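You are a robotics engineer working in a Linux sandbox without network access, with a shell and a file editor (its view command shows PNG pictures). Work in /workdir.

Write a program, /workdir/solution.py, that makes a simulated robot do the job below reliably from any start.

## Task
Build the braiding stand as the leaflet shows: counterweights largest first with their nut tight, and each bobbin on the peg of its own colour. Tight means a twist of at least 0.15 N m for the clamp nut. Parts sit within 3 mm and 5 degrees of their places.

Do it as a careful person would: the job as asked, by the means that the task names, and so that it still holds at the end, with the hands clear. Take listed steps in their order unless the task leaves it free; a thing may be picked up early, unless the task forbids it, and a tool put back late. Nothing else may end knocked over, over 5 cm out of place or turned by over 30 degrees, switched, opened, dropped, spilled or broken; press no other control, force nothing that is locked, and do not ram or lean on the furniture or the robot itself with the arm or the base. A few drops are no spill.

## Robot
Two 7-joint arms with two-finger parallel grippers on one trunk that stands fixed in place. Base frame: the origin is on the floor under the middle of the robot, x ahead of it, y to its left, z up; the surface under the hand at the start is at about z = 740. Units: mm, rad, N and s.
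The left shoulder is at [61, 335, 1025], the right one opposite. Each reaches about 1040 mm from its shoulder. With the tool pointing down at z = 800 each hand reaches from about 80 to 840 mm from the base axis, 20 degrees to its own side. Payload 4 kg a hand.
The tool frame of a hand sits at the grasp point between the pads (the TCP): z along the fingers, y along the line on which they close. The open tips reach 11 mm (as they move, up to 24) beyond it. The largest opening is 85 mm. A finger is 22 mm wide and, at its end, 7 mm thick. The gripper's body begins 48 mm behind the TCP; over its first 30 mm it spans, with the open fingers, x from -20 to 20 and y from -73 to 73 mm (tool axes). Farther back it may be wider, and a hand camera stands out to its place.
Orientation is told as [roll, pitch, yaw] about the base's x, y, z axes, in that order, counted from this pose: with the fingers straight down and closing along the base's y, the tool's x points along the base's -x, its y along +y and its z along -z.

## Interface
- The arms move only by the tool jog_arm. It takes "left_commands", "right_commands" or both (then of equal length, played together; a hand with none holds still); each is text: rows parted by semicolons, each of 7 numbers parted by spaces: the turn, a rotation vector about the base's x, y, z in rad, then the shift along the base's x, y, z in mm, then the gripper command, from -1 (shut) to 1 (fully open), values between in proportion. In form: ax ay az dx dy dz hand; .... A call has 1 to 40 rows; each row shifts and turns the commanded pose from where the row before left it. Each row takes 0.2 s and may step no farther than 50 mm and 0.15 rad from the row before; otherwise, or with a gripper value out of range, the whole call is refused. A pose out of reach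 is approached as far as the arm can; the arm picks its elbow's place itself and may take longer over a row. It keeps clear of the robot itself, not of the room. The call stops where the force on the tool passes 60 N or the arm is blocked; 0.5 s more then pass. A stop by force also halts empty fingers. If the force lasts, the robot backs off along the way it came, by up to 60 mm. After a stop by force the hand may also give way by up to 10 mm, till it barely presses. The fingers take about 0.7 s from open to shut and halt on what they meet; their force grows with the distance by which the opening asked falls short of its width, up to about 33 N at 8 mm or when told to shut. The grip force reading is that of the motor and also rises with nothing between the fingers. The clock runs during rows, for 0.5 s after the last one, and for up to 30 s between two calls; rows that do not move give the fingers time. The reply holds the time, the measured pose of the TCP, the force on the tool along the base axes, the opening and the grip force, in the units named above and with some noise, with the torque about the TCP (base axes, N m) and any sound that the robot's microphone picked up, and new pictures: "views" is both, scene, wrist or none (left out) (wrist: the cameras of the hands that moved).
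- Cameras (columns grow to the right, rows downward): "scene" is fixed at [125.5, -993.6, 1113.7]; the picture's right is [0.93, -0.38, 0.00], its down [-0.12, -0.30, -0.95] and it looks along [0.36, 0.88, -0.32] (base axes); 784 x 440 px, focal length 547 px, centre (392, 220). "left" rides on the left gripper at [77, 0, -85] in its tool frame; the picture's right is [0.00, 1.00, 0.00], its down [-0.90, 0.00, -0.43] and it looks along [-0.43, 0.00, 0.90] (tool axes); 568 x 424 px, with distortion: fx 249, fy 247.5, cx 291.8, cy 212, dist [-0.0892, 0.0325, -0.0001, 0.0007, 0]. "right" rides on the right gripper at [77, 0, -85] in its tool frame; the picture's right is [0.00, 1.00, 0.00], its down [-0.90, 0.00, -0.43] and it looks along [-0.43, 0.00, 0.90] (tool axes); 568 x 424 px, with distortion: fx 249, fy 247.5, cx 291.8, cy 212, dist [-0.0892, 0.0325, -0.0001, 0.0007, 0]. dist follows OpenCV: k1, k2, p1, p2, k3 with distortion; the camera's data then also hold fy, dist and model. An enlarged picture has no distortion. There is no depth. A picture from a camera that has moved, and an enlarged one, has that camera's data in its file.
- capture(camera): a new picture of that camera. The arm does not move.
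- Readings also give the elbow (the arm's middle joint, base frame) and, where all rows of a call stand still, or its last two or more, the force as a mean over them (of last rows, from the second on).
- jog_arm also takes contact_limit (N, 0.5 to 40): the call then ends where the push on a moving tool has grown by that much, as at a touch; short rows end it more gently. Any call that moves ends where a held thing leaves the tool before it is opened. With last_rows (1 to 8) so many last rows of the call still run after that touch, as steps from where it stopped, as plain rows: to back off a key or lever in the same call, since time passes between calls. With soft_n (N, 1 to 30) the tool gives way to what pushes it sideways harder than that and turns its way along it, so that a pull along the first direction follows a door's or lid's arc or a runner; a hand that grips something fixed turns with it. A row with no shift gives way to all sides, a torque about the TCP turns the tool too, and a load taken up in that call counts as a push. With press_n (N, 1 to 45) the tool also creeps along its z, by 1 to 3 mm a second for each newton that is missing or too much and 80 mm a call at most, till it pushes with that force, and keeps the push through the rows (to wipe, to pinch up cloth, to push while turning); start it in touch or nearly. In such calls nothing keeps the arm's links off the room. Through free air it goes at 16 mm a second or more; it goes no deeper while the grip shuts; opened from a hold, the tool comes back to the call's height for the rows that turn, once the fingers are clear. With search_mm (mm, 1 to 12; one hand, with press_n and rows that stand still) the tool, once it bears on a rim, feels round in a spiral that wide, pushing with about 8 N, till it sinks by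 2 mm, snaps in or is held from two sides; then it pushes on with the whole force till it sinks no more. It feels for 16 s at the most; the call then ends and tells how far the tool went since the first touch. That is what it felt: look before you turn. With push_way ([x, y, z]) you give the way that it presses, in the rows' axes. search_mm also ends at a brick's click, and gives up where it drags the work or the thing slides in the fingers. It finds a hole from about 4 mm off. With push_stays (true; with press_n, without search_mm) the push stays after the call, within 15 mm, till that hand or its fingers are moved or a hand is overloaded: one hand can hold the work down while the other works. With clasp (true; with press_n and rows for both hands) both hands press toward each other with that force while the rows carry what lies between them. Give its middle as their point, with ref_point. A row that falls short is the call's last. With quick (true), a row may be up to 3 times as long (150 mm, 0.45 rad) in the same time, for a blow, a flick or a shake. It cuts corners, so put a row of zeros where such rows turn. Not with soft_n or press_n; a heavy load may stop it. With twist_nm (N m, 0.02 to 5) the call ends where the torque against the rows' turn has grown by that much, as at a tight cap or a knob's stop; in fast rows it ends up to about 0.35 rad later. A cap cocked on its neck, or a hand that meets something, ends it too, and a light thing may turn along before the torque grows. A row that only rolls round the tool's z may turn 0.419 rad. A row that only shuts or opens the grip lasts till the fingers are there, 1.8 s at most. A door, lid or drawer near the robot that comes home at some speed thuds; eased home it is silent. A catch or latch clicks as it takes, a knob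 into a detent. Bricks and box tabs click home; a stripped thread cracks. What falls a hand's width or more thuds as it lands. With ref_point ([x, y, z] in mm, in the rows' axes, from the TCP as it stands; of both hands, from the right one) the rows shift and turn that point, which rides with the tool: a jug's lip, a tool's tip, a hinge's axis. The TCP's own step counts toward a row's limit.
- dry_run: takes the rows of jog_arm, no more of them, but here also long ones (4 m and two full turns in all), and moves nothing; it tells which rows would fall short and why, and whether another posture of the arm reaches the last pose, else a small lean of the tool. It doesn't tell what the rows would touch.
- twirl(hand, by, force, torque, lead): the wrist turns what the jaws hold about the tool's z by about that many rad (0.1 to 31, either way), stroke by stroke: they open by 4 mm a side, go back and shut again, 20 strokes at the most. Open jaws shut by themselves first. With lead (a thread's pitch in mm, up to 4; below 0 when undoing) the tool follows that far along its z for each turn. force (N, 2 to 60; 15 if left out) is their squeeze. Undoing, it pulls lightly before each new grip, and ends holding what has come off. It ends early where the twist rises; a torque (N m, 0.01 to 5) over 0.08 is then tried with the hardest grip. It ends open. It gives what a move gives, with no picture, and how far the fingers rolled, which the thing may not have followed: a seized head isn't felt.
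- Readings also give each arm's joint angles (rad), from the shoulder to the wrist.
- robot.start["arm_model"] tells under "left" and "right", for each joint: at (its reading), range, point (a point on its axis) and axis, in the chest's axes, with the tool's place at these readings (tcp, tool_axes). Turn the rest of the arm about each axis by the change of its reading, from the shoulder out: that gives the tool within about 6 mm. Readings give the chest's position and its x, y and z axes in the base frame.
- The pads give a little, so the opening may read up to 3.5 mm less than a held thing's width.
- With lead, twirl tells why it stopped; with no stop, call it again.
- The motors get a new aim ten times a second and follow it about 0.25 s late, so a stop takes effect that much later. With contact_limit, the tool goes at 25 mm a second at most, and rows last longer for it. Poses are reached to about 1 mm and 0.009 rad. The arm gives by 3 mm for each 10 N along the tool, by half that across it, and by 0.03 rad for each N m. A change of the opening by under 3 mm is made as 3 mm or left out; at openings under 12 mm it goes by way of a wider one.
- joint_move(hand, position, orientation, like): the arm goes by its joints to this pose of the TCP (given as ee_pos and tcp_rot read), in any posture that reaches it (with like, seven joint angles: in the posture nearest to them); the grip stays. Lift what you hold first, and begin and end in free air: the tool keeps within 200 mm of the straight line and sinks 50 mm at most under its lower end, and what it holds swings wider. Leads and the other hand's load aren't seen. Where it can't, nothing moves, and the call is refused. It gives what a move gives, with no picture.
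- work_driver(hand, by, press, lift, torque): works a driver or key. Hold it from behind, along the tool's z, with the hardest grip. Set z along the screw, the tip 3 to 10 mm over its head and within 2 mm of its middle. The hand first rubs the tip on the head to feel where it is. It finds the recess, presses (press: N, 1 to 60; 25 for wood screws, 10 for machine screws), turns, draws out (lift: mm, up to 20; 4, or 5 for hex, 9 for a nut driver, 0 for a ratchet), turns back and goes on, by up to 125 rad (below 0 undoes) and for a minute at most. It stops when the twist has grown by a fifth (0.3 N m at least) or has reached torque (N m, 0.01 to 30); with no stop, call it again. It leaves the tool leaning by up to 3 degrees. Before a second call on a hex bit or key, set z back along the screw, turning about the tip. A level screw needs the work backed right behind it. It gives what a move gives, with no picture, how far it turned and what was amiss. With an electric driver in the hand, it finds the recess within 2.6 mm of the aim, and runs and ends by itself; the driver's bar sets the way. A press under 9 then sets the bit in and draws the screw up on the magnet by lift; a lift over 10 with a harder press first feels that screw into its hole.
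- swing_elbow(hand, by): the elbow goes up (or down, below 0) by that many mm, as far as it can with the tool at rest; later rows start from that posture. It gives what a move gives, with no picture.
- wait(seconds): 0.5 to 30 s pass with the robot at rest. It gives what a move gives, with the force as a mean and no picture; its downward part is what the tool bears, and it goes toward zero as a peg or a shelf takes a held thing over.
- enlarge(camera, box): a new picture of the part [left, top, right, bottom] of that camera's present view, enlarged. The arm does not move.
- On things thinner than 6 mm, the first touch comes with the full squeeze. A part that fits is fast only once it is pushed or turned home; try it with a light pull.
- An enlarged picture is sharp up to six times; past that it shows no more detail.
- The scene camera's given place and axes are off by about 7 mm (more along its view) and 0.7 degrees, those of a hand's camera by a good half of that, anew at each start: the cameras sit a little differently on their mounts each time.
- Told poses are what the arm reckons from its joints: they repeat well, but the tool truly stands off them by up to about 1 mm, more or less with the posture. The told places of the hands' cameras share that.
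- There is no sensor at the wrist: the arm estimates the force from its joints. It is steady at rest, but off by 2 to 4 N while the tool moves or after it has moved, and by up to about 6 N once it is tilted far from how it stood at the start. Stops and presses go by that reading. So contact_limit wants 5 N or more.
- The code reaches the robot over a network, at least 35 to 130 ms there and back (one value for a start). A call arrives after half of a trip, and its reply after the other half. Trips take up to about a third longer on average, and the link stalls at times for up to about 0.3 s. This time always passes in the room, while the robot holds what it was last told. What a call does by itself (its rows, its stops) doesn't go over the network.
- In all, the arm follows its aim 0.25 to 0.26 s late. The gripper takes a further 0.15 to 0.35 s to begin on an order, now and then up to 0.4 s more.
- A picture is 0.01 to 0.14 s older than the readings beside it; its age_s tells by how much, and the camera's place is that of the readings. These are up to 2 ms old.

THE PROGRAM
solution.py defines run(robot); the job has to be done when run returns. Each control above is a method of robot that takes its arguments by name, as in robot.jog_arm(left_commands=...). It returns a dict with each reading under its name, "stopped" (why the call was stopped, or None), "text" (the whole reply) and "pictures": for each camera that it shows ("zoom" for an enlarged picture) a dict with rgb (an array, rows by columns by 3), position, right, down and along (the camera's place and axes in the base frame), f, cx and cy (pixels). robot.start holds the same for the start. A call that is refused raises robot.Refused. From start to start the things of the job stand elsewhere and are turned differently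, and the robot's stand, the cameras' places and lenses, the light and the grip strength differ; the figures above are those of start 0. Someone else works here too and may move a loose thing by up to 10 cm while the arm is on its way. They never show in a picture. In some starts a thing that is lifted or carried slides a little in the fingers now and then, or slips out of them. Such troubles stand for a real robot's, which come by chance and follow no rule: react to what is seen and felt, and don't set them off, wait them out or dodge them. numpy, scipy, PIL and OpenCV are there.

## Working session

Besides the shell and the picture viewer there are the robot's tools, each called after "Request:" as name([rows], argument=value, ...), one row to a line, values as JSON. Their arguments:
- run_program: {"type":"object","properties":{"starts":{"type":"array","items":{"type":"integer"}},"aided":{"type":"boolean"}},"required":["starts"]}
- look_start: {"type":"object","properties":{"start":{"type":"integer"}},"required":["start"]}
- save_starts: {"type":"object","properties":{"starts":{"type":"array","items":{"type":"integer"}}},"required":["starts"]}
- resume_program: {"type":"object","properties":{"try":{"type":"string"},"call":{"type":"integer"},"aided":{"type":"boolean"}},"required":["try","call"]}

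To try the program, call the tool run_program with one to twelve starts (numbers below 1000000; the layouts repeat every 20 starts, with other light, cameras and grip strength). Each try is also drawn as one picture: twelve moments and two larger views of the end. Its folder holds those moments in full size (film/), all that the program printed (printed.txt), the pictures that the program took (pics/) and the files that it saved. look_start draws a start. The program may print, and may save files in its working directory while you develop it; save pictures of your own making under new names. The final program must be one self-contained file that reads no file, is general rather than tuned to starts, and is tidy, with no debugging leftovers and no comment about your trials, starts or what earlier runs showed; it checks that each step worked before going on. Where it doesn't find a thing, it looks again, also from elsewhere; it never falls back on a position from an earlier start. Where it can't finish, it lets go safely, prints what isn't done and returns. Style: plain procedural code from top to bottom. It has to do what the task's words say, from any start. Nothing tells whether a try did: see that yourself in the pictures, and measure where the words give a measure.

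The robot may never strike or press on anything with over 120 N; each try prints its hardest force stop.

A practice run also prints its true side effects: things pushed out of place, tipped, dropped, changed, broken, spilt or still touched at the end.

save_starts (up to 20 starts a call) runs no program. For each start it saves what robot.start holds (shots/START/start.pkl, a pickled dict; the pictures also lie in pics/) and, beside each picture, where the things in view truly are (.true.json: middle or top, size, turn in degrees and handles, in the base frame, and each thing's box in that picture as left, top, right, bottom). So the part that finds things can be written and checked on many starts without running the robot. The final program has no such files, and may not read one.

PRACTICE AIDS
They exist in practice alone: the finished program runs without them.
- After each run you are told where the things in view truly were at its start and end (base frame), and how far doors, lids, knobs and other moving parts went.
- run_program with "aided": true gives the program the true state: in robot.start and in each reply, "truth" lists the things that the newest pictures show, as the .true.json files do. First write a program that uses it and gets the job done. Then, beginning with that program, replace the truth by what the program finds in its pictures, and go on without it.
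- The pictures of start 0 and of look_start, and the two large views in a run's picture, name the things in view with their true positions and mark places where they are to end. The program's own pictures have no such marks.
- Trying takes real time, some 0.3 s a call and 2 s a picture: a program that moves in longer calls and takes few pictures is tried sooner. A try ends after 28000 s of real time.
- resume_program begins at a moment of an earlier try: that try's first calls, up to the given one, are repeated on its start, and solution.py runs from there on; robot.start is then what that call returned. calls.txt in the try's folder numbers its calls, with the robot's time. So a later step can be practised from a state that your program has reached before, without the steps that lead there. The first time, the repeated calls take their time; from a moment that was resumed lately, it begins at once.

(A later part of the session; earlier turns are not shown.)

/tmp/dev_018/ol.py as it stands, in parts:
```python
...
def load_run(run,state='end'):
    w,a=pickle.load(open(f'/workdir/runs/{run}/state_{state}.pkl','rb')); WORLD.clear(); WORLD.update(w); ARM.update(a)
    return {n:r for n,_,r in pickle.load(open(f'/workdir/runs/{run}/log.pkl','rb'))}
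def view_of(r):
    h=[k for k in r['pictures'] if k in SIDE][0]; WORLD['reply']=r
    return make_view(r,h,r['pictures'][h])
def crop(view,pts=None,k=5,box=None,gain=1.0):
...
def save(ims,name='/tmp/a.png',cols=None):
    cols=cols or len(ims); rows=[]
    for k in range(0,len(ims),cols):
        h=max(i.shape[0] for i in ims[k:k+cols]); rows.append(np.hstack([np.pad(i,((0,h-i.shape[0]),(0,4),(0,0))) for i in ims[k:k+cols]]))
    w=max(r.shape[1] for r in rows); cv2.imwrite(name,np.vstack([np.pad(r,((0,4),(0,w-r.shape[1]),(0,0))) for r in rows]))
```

Request:
run_program(starts=[47,50,51,52,41,42,43,56], aided=true)

```text
start 47: the program ran to its end; ended at 1139 s after 451 calls; force stops 0; side effects: none; picture: runs/019_start47/film.png
truly, at the start (base frame, mm): round stand base middle [496.0, -86.0, 776.0], turned -90.0 degrees; largest counterweight middle [484.0, -447.0, 744.0], turned 146.0 degrees; large counterweight middle [318.0, -425.0, 744.0], turned -11.0 degrees; small counterweight middle [327.0, -236.0, 744.0], turned 46.0 degrees; smallest counterweight middle [331.0, -334.0, 744.0], turned -96.0 degrees; stand leg middle [635.0, -299.0, 835.0], turned -94.0 degrees; stand leg middle [631.0, -353.0, 835.0], turned -94.0 degrees; stand leg middle [627.0, -407.0, 835.0], turned -94.0 degrees; stand leg middle [624.0, -460.0, 835.0], turned -94.0 degrees; leg rail middle [478.0, -543.0, 747.0], turned 51.0 degrees; leg rail middle [437.0, -301.0, 747.0], turned 66.0 degrees; weighted bobbin middle [354.0, 123.0, 759.0], turned 134.0 degrees; weighted bobbin middle [323.0, 35.0, 759.0], turned -87.0 degrees; weighted bobbin middle [326.0, 191.0, 759.0], turned 141.0 degrees; weighted bobbin middle [381.0, 293.0, 759.0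], turned 3.0 degrees; weighted bobbin middle [388.0, 371.0, 759.0], turned -154.0 degrees
truly, at the end (base frame, mm): round stand base middle [496.0, -86.0, 776.0], turned -90.0 degrees; largest counterweight middle [496.0, -85.0, 768.0], turned 146.0 degrees; large counterweight middle [495.0, -86.0, 777.0], turned -11.0 degrees; small counterweight middle [495.0, -86.0, 786.0], turned 49.0 degrees; smallest counterweight middle [496.0, -85.0, 795.0], turned -101.0 degrees; stand leg middle [529.0, -43.0, 840.0], turned -84.0 degrees; stand leg middle [528.0, -128.0, 840.0], turned -94.0 degrees; stand leg middle [463.0, -43.0, 840.0], turned -94.0 degrees; stand leg middle [462.0, -127.0, 840.0], turned -89.0 degrees; leg rail middle [496.0, -43.0, 856.0], turned 90.0 degrees; leg rail middle [496.0, -127.0, 856.0], turned 90.0 degrees; weighted bobbin middle [533.0, -177.0, 783.0], turned 84.0 degrees; weighted bobbin middle [586.0, -123.0, 783.0], turned -97.0 degrees; weighted bobbin middle [586.0, -48.0, 783.0], turned -150.0 degrees; weighted bobbin middle [534.0, 5.0, 783.0], turned 42.0 degrees; weighted bobbin middle [459.0, 5.0, 783.0], turned -15.0 degrees
smallest weight: the smallest weight has left the fingers
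orange bobbin: the bobbin has left the fingers
The braiding stand is built.

start 50: the program ran to its end; ended at 1511 s after 648 calls; force stops 0; side effects: none; picture: runs/019_start50/film.png
truly, at the start (base frame, mm): round stand base middle [679.0, -16.0, 776.0], turned -84.0 degrees; largest counterweight middle [557.0, -537.0, 744.0], turned -52.0 degrees; large counterweight middle [467.0, -189.0, 744.0], turned -155.0 degrees; small counterweight middle [570.0, -437.0, 744.0], turned -39.0 degrees; smallest counterweight middle [512.0, -355.0, 744.0], turned -129.0 degrees; stand leg middle [712.0, -272.0, 835.0], turned -92.0 degrees; stand leg middle [710.0, -326.0, 835.0], turned -92.0 degrees; stand leg middle [708.0, -380.0, 835.0], turned -92.0 degrees; stand leg middle [707.0, -434.0, 835.0], turned -92.0 degrees; leg rail middle [586.0, -339.0, 747.0], turned -4.0 degrees; leg rail middle [639.0, -226.0, 747.0], turned -6.0 degrees; weighted bobbin middle [500.0, 297.0, 759.0], turned -121.0 degrees; weighted bobbin middle [525.0, 234.0, 759.0], turned -110.0 degrees; weighted bobbin middle [479.0, 128.0, 759.0], turned -35.0 degrees; weighted bobbin middle [566.0, 294.0, 759.0], turned -87.0 degrees; weighted bobbin middle [687.0, 442.0, 759.0], turned -77.0 degrees
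truly, at the end (base frame, mm): round stand base middle [679.0, -17.0, 776.0], turned -84.0 degrees; stand leg middle [650.0, -62.0, 840.0], turned -91.0 degrees; leg rail middle [683.0, -58.0, 856.0], turned -84.0 degrees; weighted bobbin middle [726.0, -103.0, 783.0], turned -115.0 degrees; weighted bobbin middle [765.0, 30.0, 783.0], turned -178.0 degrees; weighted bobbin middle [707.0, 77.0, 783.0], turned -21.0 degrees; weighted bobbin middle [632.0, 70.0, 783.0], turned -45.0 degrees; weighted bobbin middle [585.0, 11.0, 783.0], turned 75.0 degrees; weighted bobbin middle [593.0, -63.0, 783.0], turned -102.0 degrees; weighted bobbin middle [651.0, -111.0, 783.0], turned 41.0 degrees; ring top middle [679.0, -17.0, 928.0], turned -84.0 degrees; leg block middle [709.0, -353.0, 749.0], turned -92.0 degrees
teal bobbin: the right hand has no room to put the teal bobbin down
teal bobbin: the right hand has no room to put the teal bobbin down
teal bobbin: the right hand has no room to put the teal bobbin down
teal bobbin: the right hand has no room to put the teal bobbin down
teal bobbin: the right hand has no room to put the teal bobbin down
teal bobbin: the right hand has no room to put the teal bobbin down
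teal bobbin: the right hand has no room to put the teal bobbin down
teal bobbin: the right hand has no room to put the teal bobbin down
teal bobbin: the right hand has no room to put the teal bobbin down
teal bobbin: the right hand has no room to put the teal bobbin down
teal bobbin: the right hand has no room to put the teal bobbin down
red bobbin: the right arm has no free way to [502. 296. 834.]
The braiding stand is built.

start 51: the program ran to its end; ended at 1121 s after 432 calls; force stops 0; side effects: none; picture: runs/019_start51/film.png
truly, at the start (base frame, mm): round stand base middle [479.0, -57.0, 776.0], turned -82.0 degrees; largest counterweight middle [256.0, -68.0, 744.0], turned -2.0 degrees; large counterweight middle [271.0, -158.0, 744.0], turned -65.0 degrees; small counterweight middle [378.0, -288.0, 744.0], turned 35.0 degrees; smallest counterweight middle [253.0, -338.0, 744.0], turned 51.0 degrees; stand leg middle [596.0, -292.0, 835.0], turned -111.0 degrees; stand leg middle [576.0, -342.0, 835.0], turned -111.0 degrees; stand leg middle [556.0, -392.0, 835.0], turned -111.0 degrees; stand leg middle [536.0, -443.0, 835.0], turned -111.0 degrees; leg rail middle [316.0, -536.0, 747.0], turned -73.0 degrees; leg rail middle [373.0, -379.0, 747.0], turned 118.0 degrees; weighted bobbin middle [492.0, 272.0, 759.0], turned 16.0 degrees; weighted bobbin middle [482.0, 133.0, 759.0], turned -138.0 degrees; weighted bobbin middle [295.0, 76.0, 759.0], turned 160.0 degrees; weighted bobbin middle [413.0, 435.0, 759.0], turned -32.0 degrees; weighted bobbin middle [288.0, 438.0, 759.0], turned 139.0 degrees
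truly, at the end (base frame, mm): round stand base middle [479.0, -57.0, 776.0], turned -82.0 degrees; largest counterweight middle [479.0, -57.0, 768.0], turned -3.0 degrees; large counterweight middle [479.0, -57.0, 777.0], turned -67.0 degrees; small counterweight middle [480.0, -57.0, 786.0], turned 32.0 degrees; smallest counterweight middle [479.0, -57.0, 795.0], turned 49.0 degrees; stand leg middle [506.0, -11.0, 840.0], turned -109.0 degrees; stand leg middle [517.0, -94.0, 840.0], turned -114.0 degrees; stand leg middle [441.0, -20.0, 840.0], turned -87.0 degrees; stand leg middle [452.0, -103.0, 840.0], turned -113.0 degrees; leg rail middle [474.0, -16.0, 856.0], turned -82.0 degrees; leg rail middle [484.0, -99.0, 856.0], turned 98.0 degrees; weighted bobbin middle [492.0, 272.0, 759.0], turned 16.0 degrees; weighted bobbin middle [327.0, 65.0, 759.0], turned -150.0 degrees; weighted bobbin middle [564.0, -8.0, 783.0], turned 153.0 degrees; weighted bobbin middle [504.0, 38.0, 783.0], turned 38.0 degrees; weighted bobbin middle [288.0, 438.0, 759.0], turned 139.0 degrees
nut: the fingers shut to 0.0 mm on the nut
teal bobbin: the bobbin has left the fingers
teal bobbin: the left arm stopped 17 mm short: None
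teal bobbin: the left arm stopped 19 mm short: None
teal bobbin: the left arm stopped 16 mm short: None
teal bobbin: the left arm stopped 15 mm short: None
teal bobbin: the left arm stopped 16 mm short: None
teal bobbin: the left arm stopped 14 mm short: None
teal bobbin: the left arm stopped 12 mm short: None
teal bobbin: the left arm stopped 15 mm short: None
teal bobbin: the left arm stopped 16 mm short: None
teal bobbin: the left arm stopped 20 mm short: None
teal bobbin: the left arm stopped 17 mm short: None
teal bobbin: the left arm stopped 17 mm short: None
teal bobbin: the left arm stopped 12 mm short: None
Not done: teal bobbin, red bobbin, orange bobbin, blue bobbin, pink bobbin, green bobbin, top

start 52: the program ran to its end; ended at 1030 s after 390 calls; force stops 0; side effects: none; picture: runs/019_start52/film.png
truly, at the start (base frame, mm): round stand base middle [438.0, -40.0, 776.0], turned -92.0 degrees; largest counterweight middle [468.0, -264.0, 744.0], turned -89.0 degrees; large counterweight middle [315.0, -293.0, 744.0], turned 48.0 degrees; small counterweight middle [306.0, -421.0, 744.0], turned -84.0 degrees; smallest counterweight middle [482.0, -331.0, 744.0], turned 150.0 degrees; stand leg middle [555.0, -215.0, 835.0], turned -87.0 degrees; stand leg middle [558.0, -269.0, 835.0], turned -87.0 degrees; stand leg middle [561.0, -323.0, 835.0], turned -87.0 degrees; stand leg middle [564.0, -377.0, 835.0], turned -87.0 degrees; leg rail middle [442.0, -510.0, 747.0], turned -98.0 degrees; leg rail middle [584.0, -473.0, 747.0], turned 163.0 degrees; weighted bobbin middle [326.0, 210.0, 759.0], turned -14.0 degrees; weighted bobbin middle [371.0, 303.0, 759.0], turned 158.0 degrees; weighted bobbin middle [578.0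, 409.0, 759.0], turned -170.0 degrees; weighted bobbin middle [331.0, 377.0, 759.0], turned 39.0 degrees; weighted bobbin middle [264.0, 157.0, 759.0], turned -29.0 degrees
truly, at the end (base frame, mm): round stand base middle [438.0, -40.0, 776.0], turned -92.0 degrees; largest counterweight middle [439.0, -41.0, 768.0], turned -87.0 degrees; large counterweight middle [438.0, -41.0, 777.0], turned 51.0 degrees; small counterweight middle [438.0, -40.0, 786.0], turned -83.0 degrees; smallest counterweight middle [439.0, -41.0, 795.0], turned 155.0 degrees; stand leg middle [469.0, -84.0, 840.0], turned -89.0 degrees; stand leg middle [407.0, 3.0, 840.0], turned -84.0 degrees; stand leg middle [403.0, -81.0, 840.0], turned -84.0 degrees; stand leg middle [473.0, 0.0, 840.0], turned -88.0 degrees; leg rail middle [440.0, 1.0, 856.0], turned -93.0 degrees; leg rail middle [437.0, -83.0, 856.0], turned 87.0 degrees; weighted bobbin middle [472.0, -132.0, 783.0], turned -76.0 degrees; weighted bobbin middle [528.0, -82.0, 783.0], turned 177.0 degrees; weighted bobbin middle [531.0, -7.0, 783.0], turned 142.0 degrees; weighted bobbin middle [480.0, 49.0, 783.0], turned 77.0 degrees; weighted bobbin middle [405.0, 52.0, 783.0], turned 113.0 degrees
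The braiding stand is built.

start 41: the program ran to its end; ended at 1052 s after 395 calls; force stops 0; side effects: none; picture: runs/019_start41/film.png
truly, at the start (base frame, mm): round stand base middle [480.0, -31.0, 776.0], turned -88.0 degrees; largest counterweight middle [376.0, -220.0, 744.0], turned 46.0 degrees; large counterweight middle [440.0, -496.0, 744.0], turned 10.0 degrees; small counterweight middle [409.0, -308.0, 744.0], turned 79.0 degrees; smallest counterweight middle [306.0, -293.0, 744.0], turned 32.0 degrees; stand leg middle [573.0, -215.0, 835.0], turned -90.0 degrees; stand leg middle [574.0, -269.0, 835.0], turned -90.0 degrees; stand leg middle [574.0, -323.0, 835.0], turned -90.0 degrees; stand leg middle [575.0, -377.0, 835.0], turned -90.0 degrees; leg rail middle [567.0, -512.0, 747.0], turned 45.0 degrees; leg rail middle [351.0, -385.0, 747.0], turned 122.0 degrees; weighted bobbin middle [321.0, 147.0, 759.0], turned -56.0 degrees; weighted bobbin middle [301.0, 428.0, 759.0], turned 175.0 degrees; weighted bobbin middle [300.0, 213.0, 759.0], turned -37.0 degrees; weighted bobbin middle [400.0, 482.0, 759.0], turned -108.0 degrees; weighted bobbin middle [400.0, 394.0, 759.0], turned 159.0 degrees
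truly, at the end (base frame, mm): round stand base middle [479.0, -31.0, 776.0], turned -88.0 degrees; largest counterweight middle [480.0, -32.0, 768.0], turned 47.0 degrees; large counterweight middle [479.0, -31.0, 777.0], turned 8.0 degrees; small counterweight middle [479.0, -31.0, 786.0], turned 82.0 degrees; smallest counterweight middle [480.0, -31.0, 795.0], turned 33.0 degrees; stand leg middle [514.0, -72.0, 840.0], turned -87.0 degrees; stand leg middle [445.0, 9.0, 840.0], turned -87.0 degrees; stand leg middle [448.0, -75.0, 840.0], turned -87.0 degrees; stand leg middle [511.0, 12.0, 840.0], turned -87.0 degrees; leg rail middle [478.0, 11.0, 856.0], turned 92.0 degrees; leg rail middle [481.0, -73.0, 856.0], turned 92.0 degrees; weighted bobbin middle [521.0, -121.0, 783.0], turned -114.0 degrees; weighted bobbin middle [572.0, -65.0, 783.0], turned -158.0 degrees; weighted bobbin middle [569.0, 9.0, 783.0], turned -35.0 degrees; weighted bobbin middle [514.0, 61.0, 783.0], turned -46.0 degrees; weighted bobbin middle [439.0, 58.0, 783.0], turned -54.0 degrees
The braiding stand is built.

start 42: the program ran to its end; ended at 658 s after 340 calls; force stops 0; side effects: none; picture: runs/019_start42/film.png
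truly, at the start (base frame, mm): round stand base middle [582.0, -93.0, 776.0], turned -88.0 degrees; largest counterweight middle [459.0, -279.0, 744.0], turned 34.0 degrees; large counterweight middle [553.0, -274.0, 744.0], turned 122.0 degrees; small counterweight middle [448.0, -445.0, 744.0], turned -101.0 degrees; smallest counterweight middle [631.0, -268.0, 744.0], turned 41.0 degrees; stand leg middle [739.0, -273.0, 835.0], turned -92.0 degrees; stand leg middle [737.0, -327.0, 835.0], turned -92.0 degrees; stand leg middle [736.0, -381.0, 835.0], turned -92.0 degrees; stand leg middle [734.0, -435.0, 835.0], turned -92.0 degrees; leg rail middle [528.0, -555.0, 747.0], turned -32.0 degrees; leg rail middle [599.0, -354.0, 747.0], turned -109.0 degrees; weighted bobbin middle [748.0, 11.0, 759.0], turned 174.0 degrees; weighted bobbin middle [494.0, 183.0, 759.0], turned 41.0 degrees; weighted bobbin middle [668.0, 341.0, 759.0], turned 155.0 degrees; weighted bobbin middle [564.0, 100.0, 759.0], turned 66.0 degrees; weighted bobbin middle [555.0, 340.0, 759.0], turned -173.0 degrees
truly, at the end (base frame, mm): round stand base middle [582.0, -93.0, 776.0], turned -88.0 degrees; largest counterweight middle [582.0, -94.0, 768.0], turned 36.0 degrees; large counterweight middle [581.0, -93.0, 777.0], turned 135.0 degrees; small counterweight middle [582.0, -94.0, 786.0], turned -99.0 degrees; smallest counterweight middle [582.0, -93.0, 795.0], turned 44.0 degrees; stand leg middle [739.0, -273.0, 835.0], turned -92.0 degrees; stand leg middle [737.0, -327.0, 835.0], turned -92.0 degrees; stand leg middle [736.0, -381.0, 835.0], turned -92.0 degrees; stand leg middle [734.0, -435.0, 835.0], turned -92.0 degrees; leg rail middle [528.0, -555.0, 747.0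], turned -32.0 degrees; leg rail middle [599.0, -354.0, 747.0], turned -109.0 degrees; weighted bobbin middle [748.0, 11.0, 759.0], turned 174.0 degrees; weighted bobbin middle [494.0, 183.0, 759.0], turned 41.0 degrees; weighted bobbin middle [668.0, 341.0, 759.0], turned 155.0 degrees; weighted bobbin middle [564.0, 100.0, 759.0], turned 66.0 degrees; weighted bobbin middle [555.0, 340.0, 759.0], turned -173.0 degrees
large weight: the large weight has left the fingers
large weight: the fingers shut to 8.0 mm on the large weight
nut: the nut is not tight on the weights: it is 2.8 mm above them, and the stop was: the grip shut on nothing
nut: the fingers shut to 0.0 mm on the nut
nut: the fingers shut to 0.0 mm on the nut
nut: the fingers shut to 0.0 mm on the nut
nut: the fingers shut to 0.0 mm on the nut
nut: no hand can bring the nut to its place
nut: no hand can bring the nut to its place
nut: no hand can bring the nut to its place
nut: no hand can bring the nut to its place
nut: no hand can bring the nut to its place
nut: no hand can bring the nut to its place
nut: no hand can bring the nut to its place
nut: no hand can bring the nut to its place
nut: no hand can bring the nut to its place
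Not done: nut, leg 1, leg 2, leg 3, leg 4, rail 1, rail 2, purple bobbin, yellow bobbin, teal bobbin, red bobbin, orange bobbin, blue bobbin, pink bobbin, green bobbin, top

start 43: the program ran to its end; ended at 1183 s after 492 calls; force stops 0; side effects: none; picture: runs/019_start43/film.png
truly, at the start (base frame, mm): round stand base middle [524.0, -96.0, 776.0], turned -91.0 degrees; largest counterweight middle [541.0, -505.0, 744.0], turned -178.0 degrees; large counterweight middle [351.0, -450.0, 744.0], turned 156.0 degrees; small counterweight middle [409.0, -280.0, 744.0], turned -20.0 degrees; smallest counterweight middle [423.0, -396.0, 744.0], turned 54.0 degrees; stand leg middle [639.0, -290.0, 835.0], turned -72.0 degrees; stand leg middle [656.0, -341.0, 835.0], turned -72.0 degrees; stand leg middle [672.0, -392.0, 835.0], turned -72.0 degrees; stand leg middle [689.0, -444.0, 835.0], turned -72.0 degrees; leg rail middle [422.0, -546.0, 747.0], turned -99.0 degrees; leg rail middle [521.0, -349.0, 747.0], turned 94.0 degrees; weighted bobbin middle [699.0, -13.0, 759.0], turned 4.0 degrees; weighted bobbin middle [370.0, 341.0, 759.0], turned -1.0 degrees; weighted bobbin middle [320.0, 208.0, 759.0], turned -148.0 degrees; weighted bobbin middle [538.0, 183.0, 759.0], turned 33.0 degrees; weighted bobbin middle [452.0, 96.0, 759.0], turned -63.0 degrees
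truly, at the end (base frame, mm): round stand base middle [523.0, -96.0, 776.0], turned -91.0 degrees; largest counterweight middle [523.0, -96.0, 768.0], turned -180.0 degrees; large counterweight middle [524.0, -96.0, 777.0], turned 155.0 degrees; small counterweight middle [523.0, -96.0, 786.0], turned -20.0 degrees; smallest counterweight middle [524.0, -96.0, 795.0], turned 54.0 degrees; stand leg middle [557.0, -55.0, 840.0], turned -81.0 degrees; stand leg middle [491.0, -53.0, 840.0], turned -72.0 degrees; stand leg middle [556.0, -138.0, 840.0], turned -74.0 degrees; stand leg middle [489.0, -138.0, 840.0], turned -58.0 degrees; leg rail middle [523.0, -138.0, 856.0], turned -91.0 degrees; leg rail middle [524.0, -54.0, 856.0], turned 89.0 degrees; weighted bobbin middle [559.0, -187.0, 783.0], turned 13.0 degrees; weighted bobbin middle [613.0, -135.0, 783.0], turned 38.0 degrees; weighted bobbin middle [614.0, -60.0, 783.0], turned -115.0 degrees; weighted bobbin middle [562.0, -6.0, 783.0], turned 93.0 degrees; weighted bobbin middle [487.0, -4.0, 783.0], turned -15.0 degrees
leg 2: the leg has left the fingers
pink bobbin: the bobbin has left the fingers
The braiding stand is built.

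start 56: the program ran to its end; ended at 1078 s after 405 calls; force stops 0; side effects: none; picture: runs/019_start56/film.png
truly, at the start (base frame, mm): round stand base middle [615.0, 85.0, 776.0], turned -178.0 degrees; largest counterweight middle [544.0, -272.0, 744.0], turned 18.0 degrees; large counterweight middle [409.0, -116.0, 744.0], turned 110.0 degrees; small counterweight middle [617.0, -342.0, 744.0], turned -99.0 degrees; smallest counterweight middle [601.0, -94.0, 744.0], turned -106.0 degrees; stand leg middle [743.0, -139.0, 835.0], turned -107.0 degrees; stand leg middle [728.0, -191.0, 835.0], turned -107.0 degrees; stand leg middle [712.0, -242.0, 835.0], turned -107.0 degrees; stand leg middle [697.0, -294.0, 835.0], turned -107.0 degrees; leg rail middle [453.0, -304.0, 747.0], turned -30.0 degrees; leg rail middle [531.0, -157.0, 747.0], turned 9.0 degrees; weighted bobbin middle [770.0, 291.0, 759.0], turned 105.0 degrees; weighted bobbin middle [450.0, 130.0, 759.0], turned -92.0 degrees; weighted bobbin middle [387.0, 316.0, 759.0], turned 119.0 degrees; weighted bobbin middle [437.0, 456.0, 759.0], turned 44.0 degrees; weighted bobbin middle [548.0, 551.0, 759.0], turned -92.0 degrees
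truly, at the end (base frame, mm): round stand base middle [615.0, 85.0, 776.0], turned -178.0 degrees; largest counterweight middle [615.0, 85.0, 768.0], turned 24.0 degrees; large counterweight middle [615.0, 85.0, 777.0], turned 112.0 degrees; small counterweight middle [615.0, 85.0, 786.0], turned -98.0 degrees; smallest counterweight middle [615.0, 85.0, 795.0], turned -105.0 degrees; stand leg middle [656.0, 119.0, 840.0], turned -109.0 degrees; stand leg middle [572.0, 116.0, 840.0], turned -105.0 degrees; stand leg middle [574.0, 51.0, 840.0], turned -105.0 degrees; stand leg middle [658.0, 53.0, 840.0], turned -100.0 degrees; leg rail middle [573.0, 83.0, 856.0], turned 2.0 degrees; leg rail middle [657.0, 86.0, 856.0], turned 2.0 degrees; weighted bobbin middle [525.0, 45.0, 783.0], turned 56.0 degrees; weighted bobbin middle [580.0, -6.0, 783.0], turned -65.0 degrees; weighted bobbin middle [655.0, -4.0, 783.0], turned 61.0 degrees; weighted bobbin middle [707.0, 50.0, 783.0], turned -16.0 degrees; weighted bobbin middle [704.0, 126.0, 783.0], turned -4.0 degrees
purple bobbin: no hand can bring the purple bobbin to its place
yellow bobbin: the left arm has no free way to [388. 318. 833.]
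yellow bobbin: the left arm has no free way to [637. -34. 892.]
The braiding stand is built.
```

```bash
cd /workdir; f=runs/019_start42/dev.txt; grep -n "PRINT\|==== STEP" $f | head -20; awk 'NR>=62 && NR<=175' $f | cut -c1-210 | sed 's/ q \[.*\]//' 
```

```text
28:[24 t78] ==== STEP largest weight
57:[43 t124] ==== STEP large weight
69:[50 t135] PRINT large weight: the large weight has left the fingers
78:[55 t141] ==== STEP large weight
104:[77 t178] PRINT large weight: the fingers shut to 8.0 mm on the large weight
113:[82 t184] ==== STEP large weight
143:[102 t216] ==== STEP small weight
172:[119 t246] ==== STEP smallest weight
202:[139 t275] ==== STEP nut
237:[155 t326] PRINT nut: the nut is not tight on the weights: it is 2.8 mm above them, and the stop was: the grip shut on nothing
250:[160 t332] ==== STEP nut
289:[187 t386] PRINT nut: the fingers shut to 0.0 mm on the nut
302:[192 t394] ==== STEP nut
323:[210 t424] PRINT nut: the fingers shut to 0.0 mm on the nut
336:[215 t433] ==== STEP nut
371:[244 t486] PRINT nut: the fingers shut to 0.0 mm on the nut
384:[249 t496] ==== STEP nut
408:[267 t526] PRINT nut: the fingers shut to 0.0 mm on the nut
422:[274 t539] ==== STEP nut
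450:[298 t578] PRINT nut: no hand can bring the nut to its place
[46 t127] fit large weight foot [ 552.7 -273.8  740. ] d [-0.6 -0.4  0. ] rot [-0. -0.  0.] edge 0.97 cpu 0.1
[47 t127]     jog_arm r 2  [ 552.7 -274.3  794.9] F [ 0.6 -1.5  0.5] gap 58.2 
[48 t129]     jog_arm r 7 {'contact_limit': 10} [ 552.7 -273.   764.1] F [ 0.9 -0.2  1.4] gap 58.2 
[49 t131]     jog_arm r 1  [ 552.8 -273.1  764. ] F [ 1.  -0.4  1.3] gap 44.2 
[49 t133] fit large weight foot [ 553.3 -273.2  740. ] d [-0.2 -0.1 -0. ] rot [0.  0.  0.6] edge 0.81 cpu 0.1
[49 t133] fit large weight foot [ 553.5 -273.3  740.3] d [-0.2 -0.   0.3] rot [ 0.   0.9 -0.3] edge 0.85 cpu 0.1
[50 t133]     jog_arm r 4  [ 552.5 -274.3  793. ] F [-0.4 -0.7  1.2] gap 33.6 stopped in row 4 (right hand): the held thing left the tool
[50 t135] PRINT large weight: the large weight has left the fingers
[51 t135]     jog_arm r 1  [ 552.4 -274.5  792.9] F [-0.4 -0.6  1.1] gap 55.7 
[52 t136]     jog_arm r 5  [ 552.6 -274.5  843.2] F [ 0.7 -1.3  1.3] gap 55.7 
[52 t138] look at [581.3 -93.2 782. ] right [572.4 -92.4 877.7 174.9 -15. ]
[54 t138]     jog_arm r 4  [571.9 -93.  877. ] F [ 0.5 -0.3  1.4] gap 55.7 
[55 t140]     jog_arm r 1  [571.6 -92.5 877. ] F [-0.1 -0.4  2. ] gap 85.1 
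[55 t141] base True [581.59, -93.15, 763.88, 2.04] d [0.25, 0.04, -0.08, 0.11]
[55 t141] fit large weight foot [582.9 -92.9 772.9] d [-1.3 -0.4  0. ] rot [0. 0. 0.] edge 0.29 cpu 0.1
[55 t141] seated large weight False
[55 t141] ==== STEP large weight
[55 t141] plan large weight left 0 [ 0.   0.  23.3] [668.  342.  763.3 245.    0. ] [581.6 -93.1 796.2 247.    0. ] cost 13  cpu 0.7
[57 t141]     jog_arm r 10  [ 490.8 -499.6 1084.8] F [ 0.2 -0.4  1.2] gap 85.1 
[59 t146]     jog_arm l 8  [667.7 342.4 828.2] F [-0.7  0.6 -0.2] gap 85.1 
[60 t148]     jog_arm l 1  [667.2 342.3 828.3] F [-1.1 -0.1 -1.2] gap 85.1 
[60 t149] look at [668. 342. 760.] left [665.8 338.1 966.6 240.7   0. ]
[62 t149]     jog_arm l 3  [666.4 338.2 966.6] F [-0.1  0.1 -0.1] gap 85.1 
[63 t150]     jog_arm l 1  [665.8 337.8 966.6] F [-0.3 -0.1 -0.8] gap 85.1 
[63 t151] stray [[657.0, -63.0, 755.0]]
[63 t151] look at [657.1 -62.9 755. ] right [659.5 -38.1 879.1  84.5   0. ]
[65 t151]     jog_arm l 6  [ 491.3  499.7 1083.6] F [-1.  -2.1 -0.1] gap 85.1 
[67 t155]     jog_arm r 12  [660.2 -39.6 880.7] F [-0.4 -0.9  0.7] gap 85.1 
[68 t159]     jog_arm r 1  [659.6 -38.  881. ] F [-0.4 -1.2  1. ] gap 85.1 
[68 t161] stray [[671.0, -50.0, 755.0]]
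[68 t161] look at [671.1 -49.7 755. ] right [667.7 -42.5 881.4 295.  -15. ]
[68 t161] route 3 [881.4 881.4 881.4] cpu 0.0
[70 t161]     jog_arm r 31  [667.9 -43.  880.5] F [-0.5 -0.2  1.3] gap 85.1 
[71 t168]     jog_arm r 1  [668.  -41.8 880.5] F [-0.1 -0.2  1.6] gap 85.1 
[71 t169] FALLEN large weight mid [669.8 -52.1 768.4] yaw 153 lean 0 score 0.97 cpu 0.8
[71 t169] plan large weight right 0 [ 0.   0.  23.3] [669.8 -52.1 787.2 292.8   0. ] [581.6 -93.1 796.2 292.    0. ] cost 8  cpu 0.5
[73 t169]     jog_arm r 2  [669.3 -52.4 852.5] F [1.4 0.2 1.3] gap 85.1 
[74 t171]     jog_arm r 1  [669.5 -52.4 851.5] F [1.1 0.2 1.6] gap 85.1 
[74 t172] fit large weight foot [668.8 -49.1 763.9] d [-3.1  0.2 -0. ] rot [-0.   0.   0.1] edge 0.70 cpu 0.1
[75 t172]     jog_arm r 2  [668.8 -49.4 819.5] F [-0.6 -0.7  2.3] gap 58.2 
[76 t174]     jog_arm r 7 {'contact_limit': 10} [668.4 -49.2 786.9] F [ 0.3 -0.4  1.4] gap 58.2 
[77 t176]     jog_arm r 1  [668.8 -49.1 787.3] F [ 1.1 -0.2  1.4] gap 8.0 
[77 t178] PRINT large weight: the fingers shut to 8.0 mm on the large weight
[78 t178]     jog_arm r 1  [668.6 -49.2 787.2] F [ 0.1 -0.8  1.5] gap 55.0 
[79 t179]     jog_arm r 5  [669.  -48.7 837.5] F [-0.5 -1.   0.9] gap 55.0 
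[79 t181] look at [581.6 -93.1 781.9] right [ 585.4 -101.3  877.6  294.9  -15. ]
[81 t181]     jog_arm r 3  [ 585.3 -102.7  877.9] F [ 0.2 -1.2  2.4] gap 55.0 
[82 t183]     jog_arm r 1  [ 585.3 -102.3  877.7] F [ 0.2 -1.3  2.3] gap 85.1 
[82 t184] base True [580.9, -93.28, 763.91, 1.98] d [-0.69, -0.13, 0.03, -0.06]
[82 t184] fit large weight foot [577.3 -91.8 772.9] d [-2.8 -2.7 -0. ] rot [ 0. -0.  0.] edge 0.41 cpu 0.2
[82 t184] seated large weight False
[82 t184] ==== STEP large weight
[82 t184] look at [669.8 -52.1 760. ] right [629.5 -23.8 960.7 324.9 -15. ]
[84 t184]     jog_arm r 4  [628.8 -22.6 960.1] F [ 0.2 -2.5  0.4] gap 85.1 
[85 t186]     jog_arm r 1  [629.5 -23.8 960.8] F [ 0.  -2.5  0.8] gap 85.1 
[85 t187] plan large weight right 0 [ 0.   0.  23.3] [ 554.  -272.   763.3  300.     0. ] [580.9 -93.3 796.2 302.    0. ] cost 11  cpu 0.7
[87 t187]     jog_arm r 7  [ 555.2 -270.8  828.2] F [ 0.5 -1.9  2.5] gap 85.1 
[88 t191]     jog_arm r 1  [ 554.1 -271.5  827.8] F [ 0.5 -1.4  2.5] gap 85.1 
[88 t193] fit large weight foot [ 554.9 -273.2  740. ] d [-0.2  1.2  0. ] rot [ 0. -0.  0.] edge 0.85 cpu 0.1
[89 t193]     jog_arm r 2  [ 554.3 -273.9  795.6] F [-0.2 -0.5  1.6] gap 57.9 
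[90 t195]     jog_arm r 2  [ 555.1 -273.2  794.8] F [-0.1 -0.3  1.8] gap 57.9 
[91 t196]     jog_arm r 7 {'contact_limit': 10} [ 555.4 -273.6  763.7] F [ 0.1 -0.6  2. ] gap 57.9 
[92 t198]     jog_arm r 1  [ 555.6 -273.1  763.8] F [ 0.1 -0.6  1.9] gap 43.2 
[92 t200] fit large weight foot [ 555.5 -273.2  740. ] d [ 0.3 -0.1  0. ] rot [ 0.  0. -6.] edge 0.97 cpu 0.1
[92 t200] fit large weight foot [ 555.3 -272.9  740.4] d [-0.4 -0.   0.4] rot [0.  1.4 0.9] edge 0.98 cpu 0.1
[93 t200]     jog_arm r 4  [ 554.5 -272.8  793.5] F [ 0.2 -1.3 -0.3] gap 43.2 
[93 t202] route 2 [855.2 855.2] cpu 0.1
[95 t202]     jog_arm r 12  [581.2 -93.9 854.7] F [ 0.7 -1.7 -0.8] gap 43.2 
[96 t205]     jog_arm r 1  [580.7 -93.6 855. ] F [ 0.7 -1.2 -0.8] gap 43.2 
[96 t206] fit large weight foot [580.6 -93.4 831.7] d [ 0.1 -0.1  0.1] rot [ 0.   0.1 -1.3] edge 0.97 cpu 0.1
[96 t206] held True lean 0.4 TRUE d [0.9 0.9 0.3] tilt 1 cpu 0.2
[96 t206] base True [580.84, -93.33, 764.0, 1.95] d [-0.06, -0.05, 0.09, -0.02]
[97 t206]     jog_arm r 2  [581.  -94.1 841.9] F [ 0.1 -0.7  0.7] gap 43.2 
[98 t207]     jog_arm r 2  [580.9 -92.6 839.5] F [ 0.  -0.9  1.3] gap 43.2 
[99 t208]     jog_arm r 2  [580.6 -93.4 839.8] F [-0.2 -0.4  0.9] gap 43.2 
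[100 t209]     jog_arm r 18 {'contact_limit': 7} [580.7 -93.1 796.1] F [ 0.  -1.   0.9] gap 42.9 stopped in row 18 (right hand): TOUCH
[100 t213] lowered, left -0.7 foot off [-0.3  0.  -0.7]
[101 t213]     jog_arm r 1  [580.8 -93.1 796.2] F [ 0.3 -0.7  1.3] gap 55.7 
[102 t215]     jog_arm r 6  [580.3 -92.9 849.1] F [0.5 0.3 0.6] gap 55.7 
[102 t216] fit large weight foot [580.5 -93.3 773. ] d [-0.2 -0.2  0. ] rot [ 0. -0.  0.] edge 0.66 cpu 0.1
[102 t216] seated large weight True
[102 t216] ==== STEP small weight
[102 t216] plan small weight right 0 [ 0.   0.  24.3] [ 448.  -444.   764.3  280.     0. ] [580.8 -93.3 806.3 282.    0. ] cost 13  cpu 0.8
[104 t216]     jog_arm r 8  [ 448.4 -444.5  828.9] F [ 1.7 -1.1  1. ] gap 55.7 
[105 t220]     jog_arm r 1  [ 449.1 -444.   828.4] F [ 1.6 -1.5  1.6] gap 85.1 
[105 t221] fit small weight foot [ 446.9 -444.3  740. ] d [0.4 0.8 0. ] rot [ 0. -0.  0.] edge 0.94 cpu 0.1
[106 t221]     jog_arm r 2  [ 446.5 -444.3  796.3] F [ 0.9 -1.9  2.9] gap 50.6 
[107 t223]     jog_arm r 7 {'contact_limit': 10} [ 446.9 -444.2  764.2] F [0.6 0.1 3.2] gap 50.6 
[108 t225]     jog_arm r 1  [ 446.8 -444.5  764.5] F [ 0.1 -1.   2.3] gap 34.9 
[108 t226] fit small weight foot [ 446.9 -444.7  740. ] d [ 0.4 -0.1  0. ] rot [-0.   0.   6.8] edge 0.98 cpu 0.1
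[108 t226] fit small weight foot [ 446.8 -444.3  740.3] d [-0.3  0.   0.3] rot [-0.   1.5  0.2] edge 0.98 cpu 0.1
[109 t226]     jog_arm r 4  [ 447.3 -443.6  794.5] F [ 0.7 -1.6  0.4] gap 34.9 
[109 t228] route 2 [856. 856.] cpu 0.1
[111 t228]     jog_arm r 18  [580.7 -92.9 855.7] F [ 0.5 -1.8  1.7] gap 34.9 
[112 t232]     jog_arm r 1  [580.7 -93.  855.9] F [ 0.4 -2.1  1.9] gap 34.9 
[112 t233] fit small weight foot [580.7 -92.7 832.2] d [-0.3 -0.1  0.5] rot [-0.   0.4  0.6] edge 0.93 cpu 0.2
[112 t233] held True lean 0.5 TRUE d [-0.2  0.2  0.1] tilt 0 cpu 0.2
[112 t233] base True [581.08, -93.35, 763.88, 1.95] d [0.24, -0.03, -0.11, -0.0]
[113 t233]     jog_arm r 2  [581.6 -93.2 842.9] F [ 0.4 -0.9  2.1] gap 34.9 
[114 t235]     jog_arm r 2  [581.1 -93.1 840.1] F [ 0.6 -0.4  2.1] gap 34.9 
[115 t236]     jog_arm r 15 {'contact_limit': 7} [580.7 -93.3 821.7] F [-0.3 -1.1  2.6] gap 34.9 stopped in row 9 (right hand): TOUCH
[115 t238] lowered, left 15.3 foot off [ 0.1 -0.5 15.3]
[116 t238]     jog_arm r 2 {'press_n': 8, 'search_mm': 2, 'push_way': [0, 0, -1]} [581.5 -93.7 806. ] F [-1.  -0.5  3. ] gap 34.9 stopped in row 2 (right hand): it sank an
[116 t238]       text: the right tool went since the first touch: [0.7, -0.5, -15.6]
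[117 t242]     jog_arm r 4 {'contact_limit': 7} [581.4 -93.8 806. ] F [-0.9 -0.6  2.9] gap 34.9 stopped in row 4 (right hand): TOUCH
[117 t243] lowered, left -0.4 foot off [ 0.7  0.2 -0.4]
[118 t243]     jog_arm r 1  [581.5 -93.7 806. ] F [-0.7 -0.2  2.8] gap 47.4 
[119 t244]     jog_arm r 6  [581.6 -93.4 855.1] F [-0.7 -0.3  0.6] gap 47.4 
[119 t246] fit small weight foot [581.3 -93.4 781.9] d [0.  0.2 0. ] rot [-0.  -0.1 -0. ] edge 0.78 cpu 0.1
[119 t246] seated small weight True
[119 t246] ==== STEP smallest weight
[119 t246] plan smallest weight right 0 [ 0.   0.  25.1] [ 630.  -268.   765.1  275.     0. ] [581.1 -93.4 816.  276.9   0. ] cost 8  cpu 0.7
[121 t246]     jog_arm r 4  [ 630.1 -267.8  829.7] F [-0.1  0.1  2.8] gap 47.4 
[122 t248]     jog_arm r 1  [ 629.9 -268.7  829.5] F [ 0.1 -0.4  3.2] gap 85.1 
```

```bash
cd /workdir; f=runs/019_start42/dev.txt; awk 'NR>=202 && NR<=302' $f | cut -c1-250 | sed 's/ q \[.*\]//' ; ls runs/019_start42 | grep "fit_1[4-8]"
```

```text
[139 t275] ==== STEP nut
[139 t275] plan nut right 0 [ 0.  0. 28.] [ 426. -538.  768.  265.    0.] [581.2 -93.1 827.9 267.    0. ] cost 13  cpu 0.2
[141 t275]     jog_arm r 10  [ 425.7 -538.2  832.7] F [-0.5  0.1  1. ] gap 38.7 
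[142 t278]     jog_arm r 1  [ 426.7 -537.8  832.8] F [ 0.4 -0.9  0.7] gap 85.1 
[142 t280] fit nut foot [ 426.  -542.7  740. ] d [0.7 0.1 0. ] rot [ -0.    0.  -17.5] edge 0.85 cpu 0.1
[143 t280]     jog_arm r 2  [ 426.1 -542.7  801.8] F [-0.1 -0.9  0.1] gap 40.0 
[144 t282]     jog_arm r 7 {'contact_limit': 10} [ 426.1 -542.8  768.8] F [ 0.1 -0.4  1.7] gap 40.0 
[145 t284]     jog_arm r 1  [ 426.1 -542.8  769. ] F [ 0.2 -0.5  1.9] gap 25.9 
[145 t285] fit nut foot [ 426.  -542.6  740. ] d [-0.2 -0.2 -0. ] rot [ 0.   0.  -0.9] edge 0.71 cpu 0.1
[145 t285] fit nut foot [ 426.  -542.4  739.6] d [-0.2  0.  -0.4] rot [0.  2.4 0.4] edge 0.85 cpu 0.1
[146 t285]     jog_arm r 4  [ 425.8 -542.5  800.5] F [ 0.2 -0.9  0.9] gap 25.9 
[148 t287]     jog_arm r 20  [582.  -93.1 862. ] F [ 0.1 -0.4  1.9] gap 25.6 
[149 t292]     jog_arm r 1  [581.9 -92.9 862.1] F [ 0.  -0.3  2. ] gap 25.6 
[149 t293] fit nut foot [581.8 -92.2 834.4] d [-0.4 -0.   1.7] rot [ 0.  -2.9 -0.1] edge 0.57 cpu 0.1
[149 t293] fit nut foot [581.8 -92.2 834.5] d [-0.5  0.   1.4] rot [ 0.  -0.8  0.5] edge 0.59 cpu 0.1
[149 t293] fit nut foot [580.6 -98.1 841.1] d [ 0.5 -0.4 -0.8] rot [-0.   1.8 -4.6] edge 0.32 cpu 0.1
[149 t293] fit nut foot [581.2 -98.3 838.4] d [0.7 0.2 0.4] rot [-0.  -0.9 -0.8] edge 0.35 cpu 0.1
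[149 t293] fit nut foot [581.4 -95.8 837.8] d [0.3 0.  1.2] rot [ 0.  -1.1  1.7] edge 0.29 cpu 0.2
[149 t293] fit nut foot [581.8 -91.8 839.8] d [ 0.2 -0.1  1.9] rot [ 0.  -1.7  1. ] edge 0.35 cpu 0.1
[149 t293] fit nut foot [581.3 -99.2 827.4] d [-1.1  0.4  0.9] rot [0.  1.9 7.3] edge 0.67 cpu 0.1
[149 t293] fit nut foot [581.8 -92.2 833.3] d [ 0.  -0.   0.2] rot [ 0.  -0.9  1.1] edge 0.50 cpu 0.1
[149 t293] fit nut foot [582.1 -89.3 836.1] d [-0.6 -0.1  0.5] rot [ 0.  -1.   2.3] edge 0.48 cpu 0.1
[149 t293] fit nut foot [ 580.8 -101.2  821.8] d [ 1.3  0.2 -1.4] rot [-0.   1.3 -2.1] edge 0.41 cpu 0.1
[149 t293] fit nut foot [ 580.9 -100.9  822.1] d [ 1.5  0.2 -1.3] rot [-0.  -1.5 -2.3] edge 0.40 cpu 0.1
[149 t293] fit nut foot [ 580.4 -101.8  822.2] d [ 0.7 -0.1 -0.5] rot [-0.  -0.6 -0.8] edge 0.32 cpu 0.1
[149 t293] fit nut foot [581.7 -88.1 842.5] d [-0.2 -0.7 -0.2] rot [-0.   2.   5.3] edge 0.54 cpu 0.1
[149 t293] held True SLID [-6.5  0.4  5.7] lean 7.2 cpu 2.6
[149 t293] base True [581.29, -93.14, 763.95, 2.01] d [0.06, -0.03, 0.02, -0.02]
[151 t293]     jog_arm r 1  [581.4 -90.9 861.2] F [ 1.1 -0.5  1.1] gap 25.6 
[152 t297]     jog_arm r 1  [581.1 -91.2 853.2] F [1.  0.2 1.3] gap 25.6 
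[153 t298]     jog_arm r 2  [581.3 -91.4 850.9] F [ 1.1 -0.5  1.6] gap 25.6 
[154 t299]     jog_arm r 9 {'contact_limit': 7} [580.9 -90.6 840.4] F [ 0.7 -0.6  1.5] gap 25.3 stopped in row 7 (right hand): TOUCH
[154 t301] lowered, left 5.2 foot off [-0.6 -0.4  5.2]
[155 t301]     twirl r 1 {'hand': 'right', 'by': 31, 'force': 15, 'torque': 0.25, 'lead': 1.0} [580.9 -91.4 837.6] F [-1.3 -1.4  1.3] gap 0.0 the grip shut on nothing
[155 t301]       text: fingers rolled: 4.363 | strokes: 2
[155 t326] PRINT nut: the nut is not tight on the weights: it is 2.8 mm above them, and the stop was: the grip shut on nothing
[156 t326]     jog_arm r 1  [580.9 -91.4 837.6] F [-1.3 -1.4  1.3] gap 36.8 
[157 t328]     jog_arm r 5  [580.7 -91.1 887.4] F [-0.4 -0.4  0.8] gap 36.8 
[157 t329] look at [581.3 -93.1 816.5] right [ 550.9 -107.2  906.6  204.9    0. ]
[159 t329]     jog_arm r 3  [ 550.8 -107.5  906.6] F [ 0.5 -1.   1.7] gap 36.8 
[160 t331]     jog_arm r 1  [ 550.9 -107.3  906.5] F [ 0.3 -0.9  1.5] gap 85.1 
[160 t332] base True [581.15, -93.27, 764.0, 2.0] d [-0.13, -0.13, 0.05, -0.01]
[160 t332] fit nut foot [582.6 -92.5 800. ] d [-1.6 -0.1  0. ] rot [-0. -0.  6.] edge 0.53 cpu 0.1
[160 t332] seated nut False
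[160 t332] fit nut foot [581.5 -93.1 803. ] d [-0.4 -0.   0. ] rot [-0.  0. -0.] edge 0.39 cpu 0.2
[160 t332] seated nut False
[160 t332] fit nut foot [581.5 -92.1 806. ] d [-0.8 -1.   0. ] rot [  0.    0.  -12.2] edge 0.42 cpu 0.2
[160 t332] seated nut False
[160 t332] ==== STEP nut
[160 t332] plan nut right -14 [-4.6  0.  30. ] [ 699.6 -254.8  770.   345.   -14. ] [420.8   1.9 770.  335.  -14. ] cost 49 RELAY cpu 2.1
[162 t332]     jog_arm r 18  [ 700.7 -254.   834.2] F [-1.4 -1.3  1.4] gap 85.1 
[163 t339]     jog_arm r 1  [ 700.7 -254.5  834.5] F [-1.4 -1.3  1.3] gap 85.1 
[163 t340] fit nut foot [ 707.2 -254.6  740. ] d [2.7 2.2 0. ] rot [ 0.  -0.  -6.9] edge 0.33 cpu 0.1
[163 t340] stray [[725.0, -281.0, 755.0]]
[163 t340] look at [ 724.6 -280.6  755. ] right [ 717.3 -277.2  881.4  334.7  -15. ]
[165 t340]     jog_arm r 2  [ 716.5 -277.9  881.6] F [-0.1 -0.2  1.1] gap 85.1 
[166 t342]     jog_arm r 1  [ 717.3 -277.4  881.3] F [-0.3 -0.3  1.5] gap 85.1 
[166 t343] stray [[752.0, -435.0, 755.0], [748.0, -289.0, 755.0]]
[166 t343] look at [ 747.9 -289.1  755. ] right [ 742.1 -280.4  937.3  123.8    0. ]
[166 t343] route 3 [937.3 937.3 937.3] cpu 0.1
[168 t343]     jog_arm r 32  [ 740.8 -281.8  936.9] F [0.8 0.9 0.4] gap 85.1 
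[169 t351]     jog_arm r 1  [ 741.3 -281.5  936.9] F [0.9 0.3 0.8] gap 85.1 
[169 t351] FALLEN nut mid [ 742.9 -277.2  767.5] yaw 32 lean 133 score 0.30 cpu 0.8
[169 t351] look at [ 747.9 -289.1  755. ] right [ 660.3 -347.8  825.1  213.8   45. ]
[169 t351] route 3 [936.9 936.9 825.1] cpu 0.1
[171 t351]     jog_arm r 19  [ 659.8 -347.   825.6] F [ 1.4 -2.5  1.3] gap 85.1 
[172 t357]     jog_arm r 1  [ 659.9 -347.5  825.7] F [ 1.7 -2.7  1.2] gap 85.1 
[172 t358] FALLEN nut mid [ 741.  -273.6  770. ] yaw -151 lean 81 score 0.26 cpu 0.9
[172 t358] look at [ 704. -256.  760.] right [ 700.5 -258.7  966.6  217.     0. ]
[172 t358] route 2 [966.6 966.6] cpu 0.0
[174 t358]     jog_arm r 10  [ 700.5 -259.9  965.4] F [-0.1 -0.1  1.5] gap 85.1 
[175 t362]     jog_arm r 1  [ 700.6 -258.   966.9] F [-0.1 -0.7  0.9] gap 85.1 
[175 t364] stray [[367.0, -431.0, 755.0], [369.0, -27.0, 755.0], [369.0, -148.0, 755.0]]
[175 t364] look at [ 366.5 -430.7  755. ] right [ 359.1 -454.5  879.1  252.7    0. ]
[177 t364]     jog_arm r 9  [ 359.4 -454.5  878.3] F [ 0.4 -0.6  1.8] gap 85.1 
[178 t368]     jog_arm r 1  [ 359.4 -454.6  878.2] F [ 0.5 -0.3  1.7] gap 85.1 
[178 t369] stray [[351.0, -689.0, 755.0], [350.0, -641.0, 755.0], [348.0, -326.0, 755.0]]
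[178 t369] look at [ 348.3 -326.4  755. ] right [ 348.  -318.4  881.4  271.7  -15. ]
[180 t369]     jog_arm r 3  [ 348.5 -318.5  881.9] F [ 0.  -1.4  1.7] gap 85.1 
[181 t370]     jog_arm r 1  [ 348.3 -318.6  881.5] F [-0.4 -1.2  1.9] gap 85.1 
[181 t371] FALLEN nut mid [ 343.2 -337.6  807.6] yaw -109 lean 50 score 0.67 cpu 0.7
[181 t371] plan nut right 50.10591245806399 [ 9.8  0.  19.2] [ 342.5 -339.6  822.1   71.2    0. ] [417.5   6.3 759.2 140.   50.1] cost 20 RELAY cpu 1.1
[183 t371]     jog_arm r 25  [ 343.1 -338.1  886.6] F [-0.2 -1.2  1.1] gap 85.1 
[184 t379]     jog_arm r 1  [ 342.9 -338.4  886.6] F [-0.3 -1.5  0.9] gap 85.1 
[185 t380]     jog_arm r 2  [ 343.  -339.9  856. ] F [-0.3 -1.   1.7] gap 39.7 
[186 t383]     jog_arm r 7 {'contact_limit': 10} [ 341.9 -340.4  822.4] F [ 0.5 -1.6  2.8] gap 39.7 
[187 t385]     jog_arm r 1  [ 342.1 -340.4  822.6] F [ 0.5 -1.5  2.8] gap 0.0 
[187 t386] PRINT nut: the fingers shut to 0.0 mm on the nut
[188 t386]     jog_arm r 1  [ 342.1 -340.4  822.6] F [ 0.5 -1.5  3. ] gap 36.8 
[189 t388]     jog_arm r 5  [ 341.9 -340.2  872.9] F [-0.1 -0.6  0.2] gap 36.8 
[189 t389] look at [581.2 -93.3 816.5] right [553.8 -74.  906.7 144.9   0. ]
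[191 t389]     jog_arm r 10  [553.9 -74.  906.2] F [ 1.1 -1.3  2. ] gap 36.8 
[192 t392]     jog_arm r 1  [554.1 -73.7 906.4] F [ 1.2 -1.4  1.6] gap 85.1 
[192 t394] base True [581.44, -93.43, 764.06, 2.03] d [0.29, -0.16, 0.05, 0.02]
[192 t394] fit nut foot [584.4 -94.2 800.1] d [-2.8 -1.1 -0. ] rot [-0. -0. -3.] edge 0.82 cpu 0.1
[192 t394] seated nut False
[192 t394] fit nut foot [584.8 -94.6 803.1] d [-3.4 -1.  -0. ] rot [-0. -0. -3.] edge 0.84 cpu 0.2
[192 t394] seated nut False
[192 t394] fit nut foot [583.1 -92.9 806.1] d [-1.1 -1.4  0. ] rot [ 0.  -0.   6.2] edge 0.42 cpu 0.1
[192 t394] seated nut False
[192 t394] ==== STEP nut
fit_142_nut.jpg
fit_145_nut.jpg
fit_149_nut.jpg
fit_160_nut.jpg
fit_163_nut.jpg
fit_169_fallen0.jpg
fit_169_fallen1.jpg
fit_172_fallen0.jpg
fit_172_fallen1.jpg
fit_172_fallen2.jpg
fit_181_fallen0.jpg
fit_181_fallen1.jpg
```

```bash
cd /workdir; cat > /tmp/t8.py <<'E'
exec(open('/workdir/dev/ol.py').read())
L=load_run('019_start42','139'); ims=[]
for n in (145,149,160,192):
    v=view_of(L[n]); ims.append(crop(v,None,k=4,box=(230,170,360,320) if n<150 else (225,110,355,260),gain=0.6))
save(ims,cols=2)
E
python3 /tmp/t8.py
```

```text
(no output)
```

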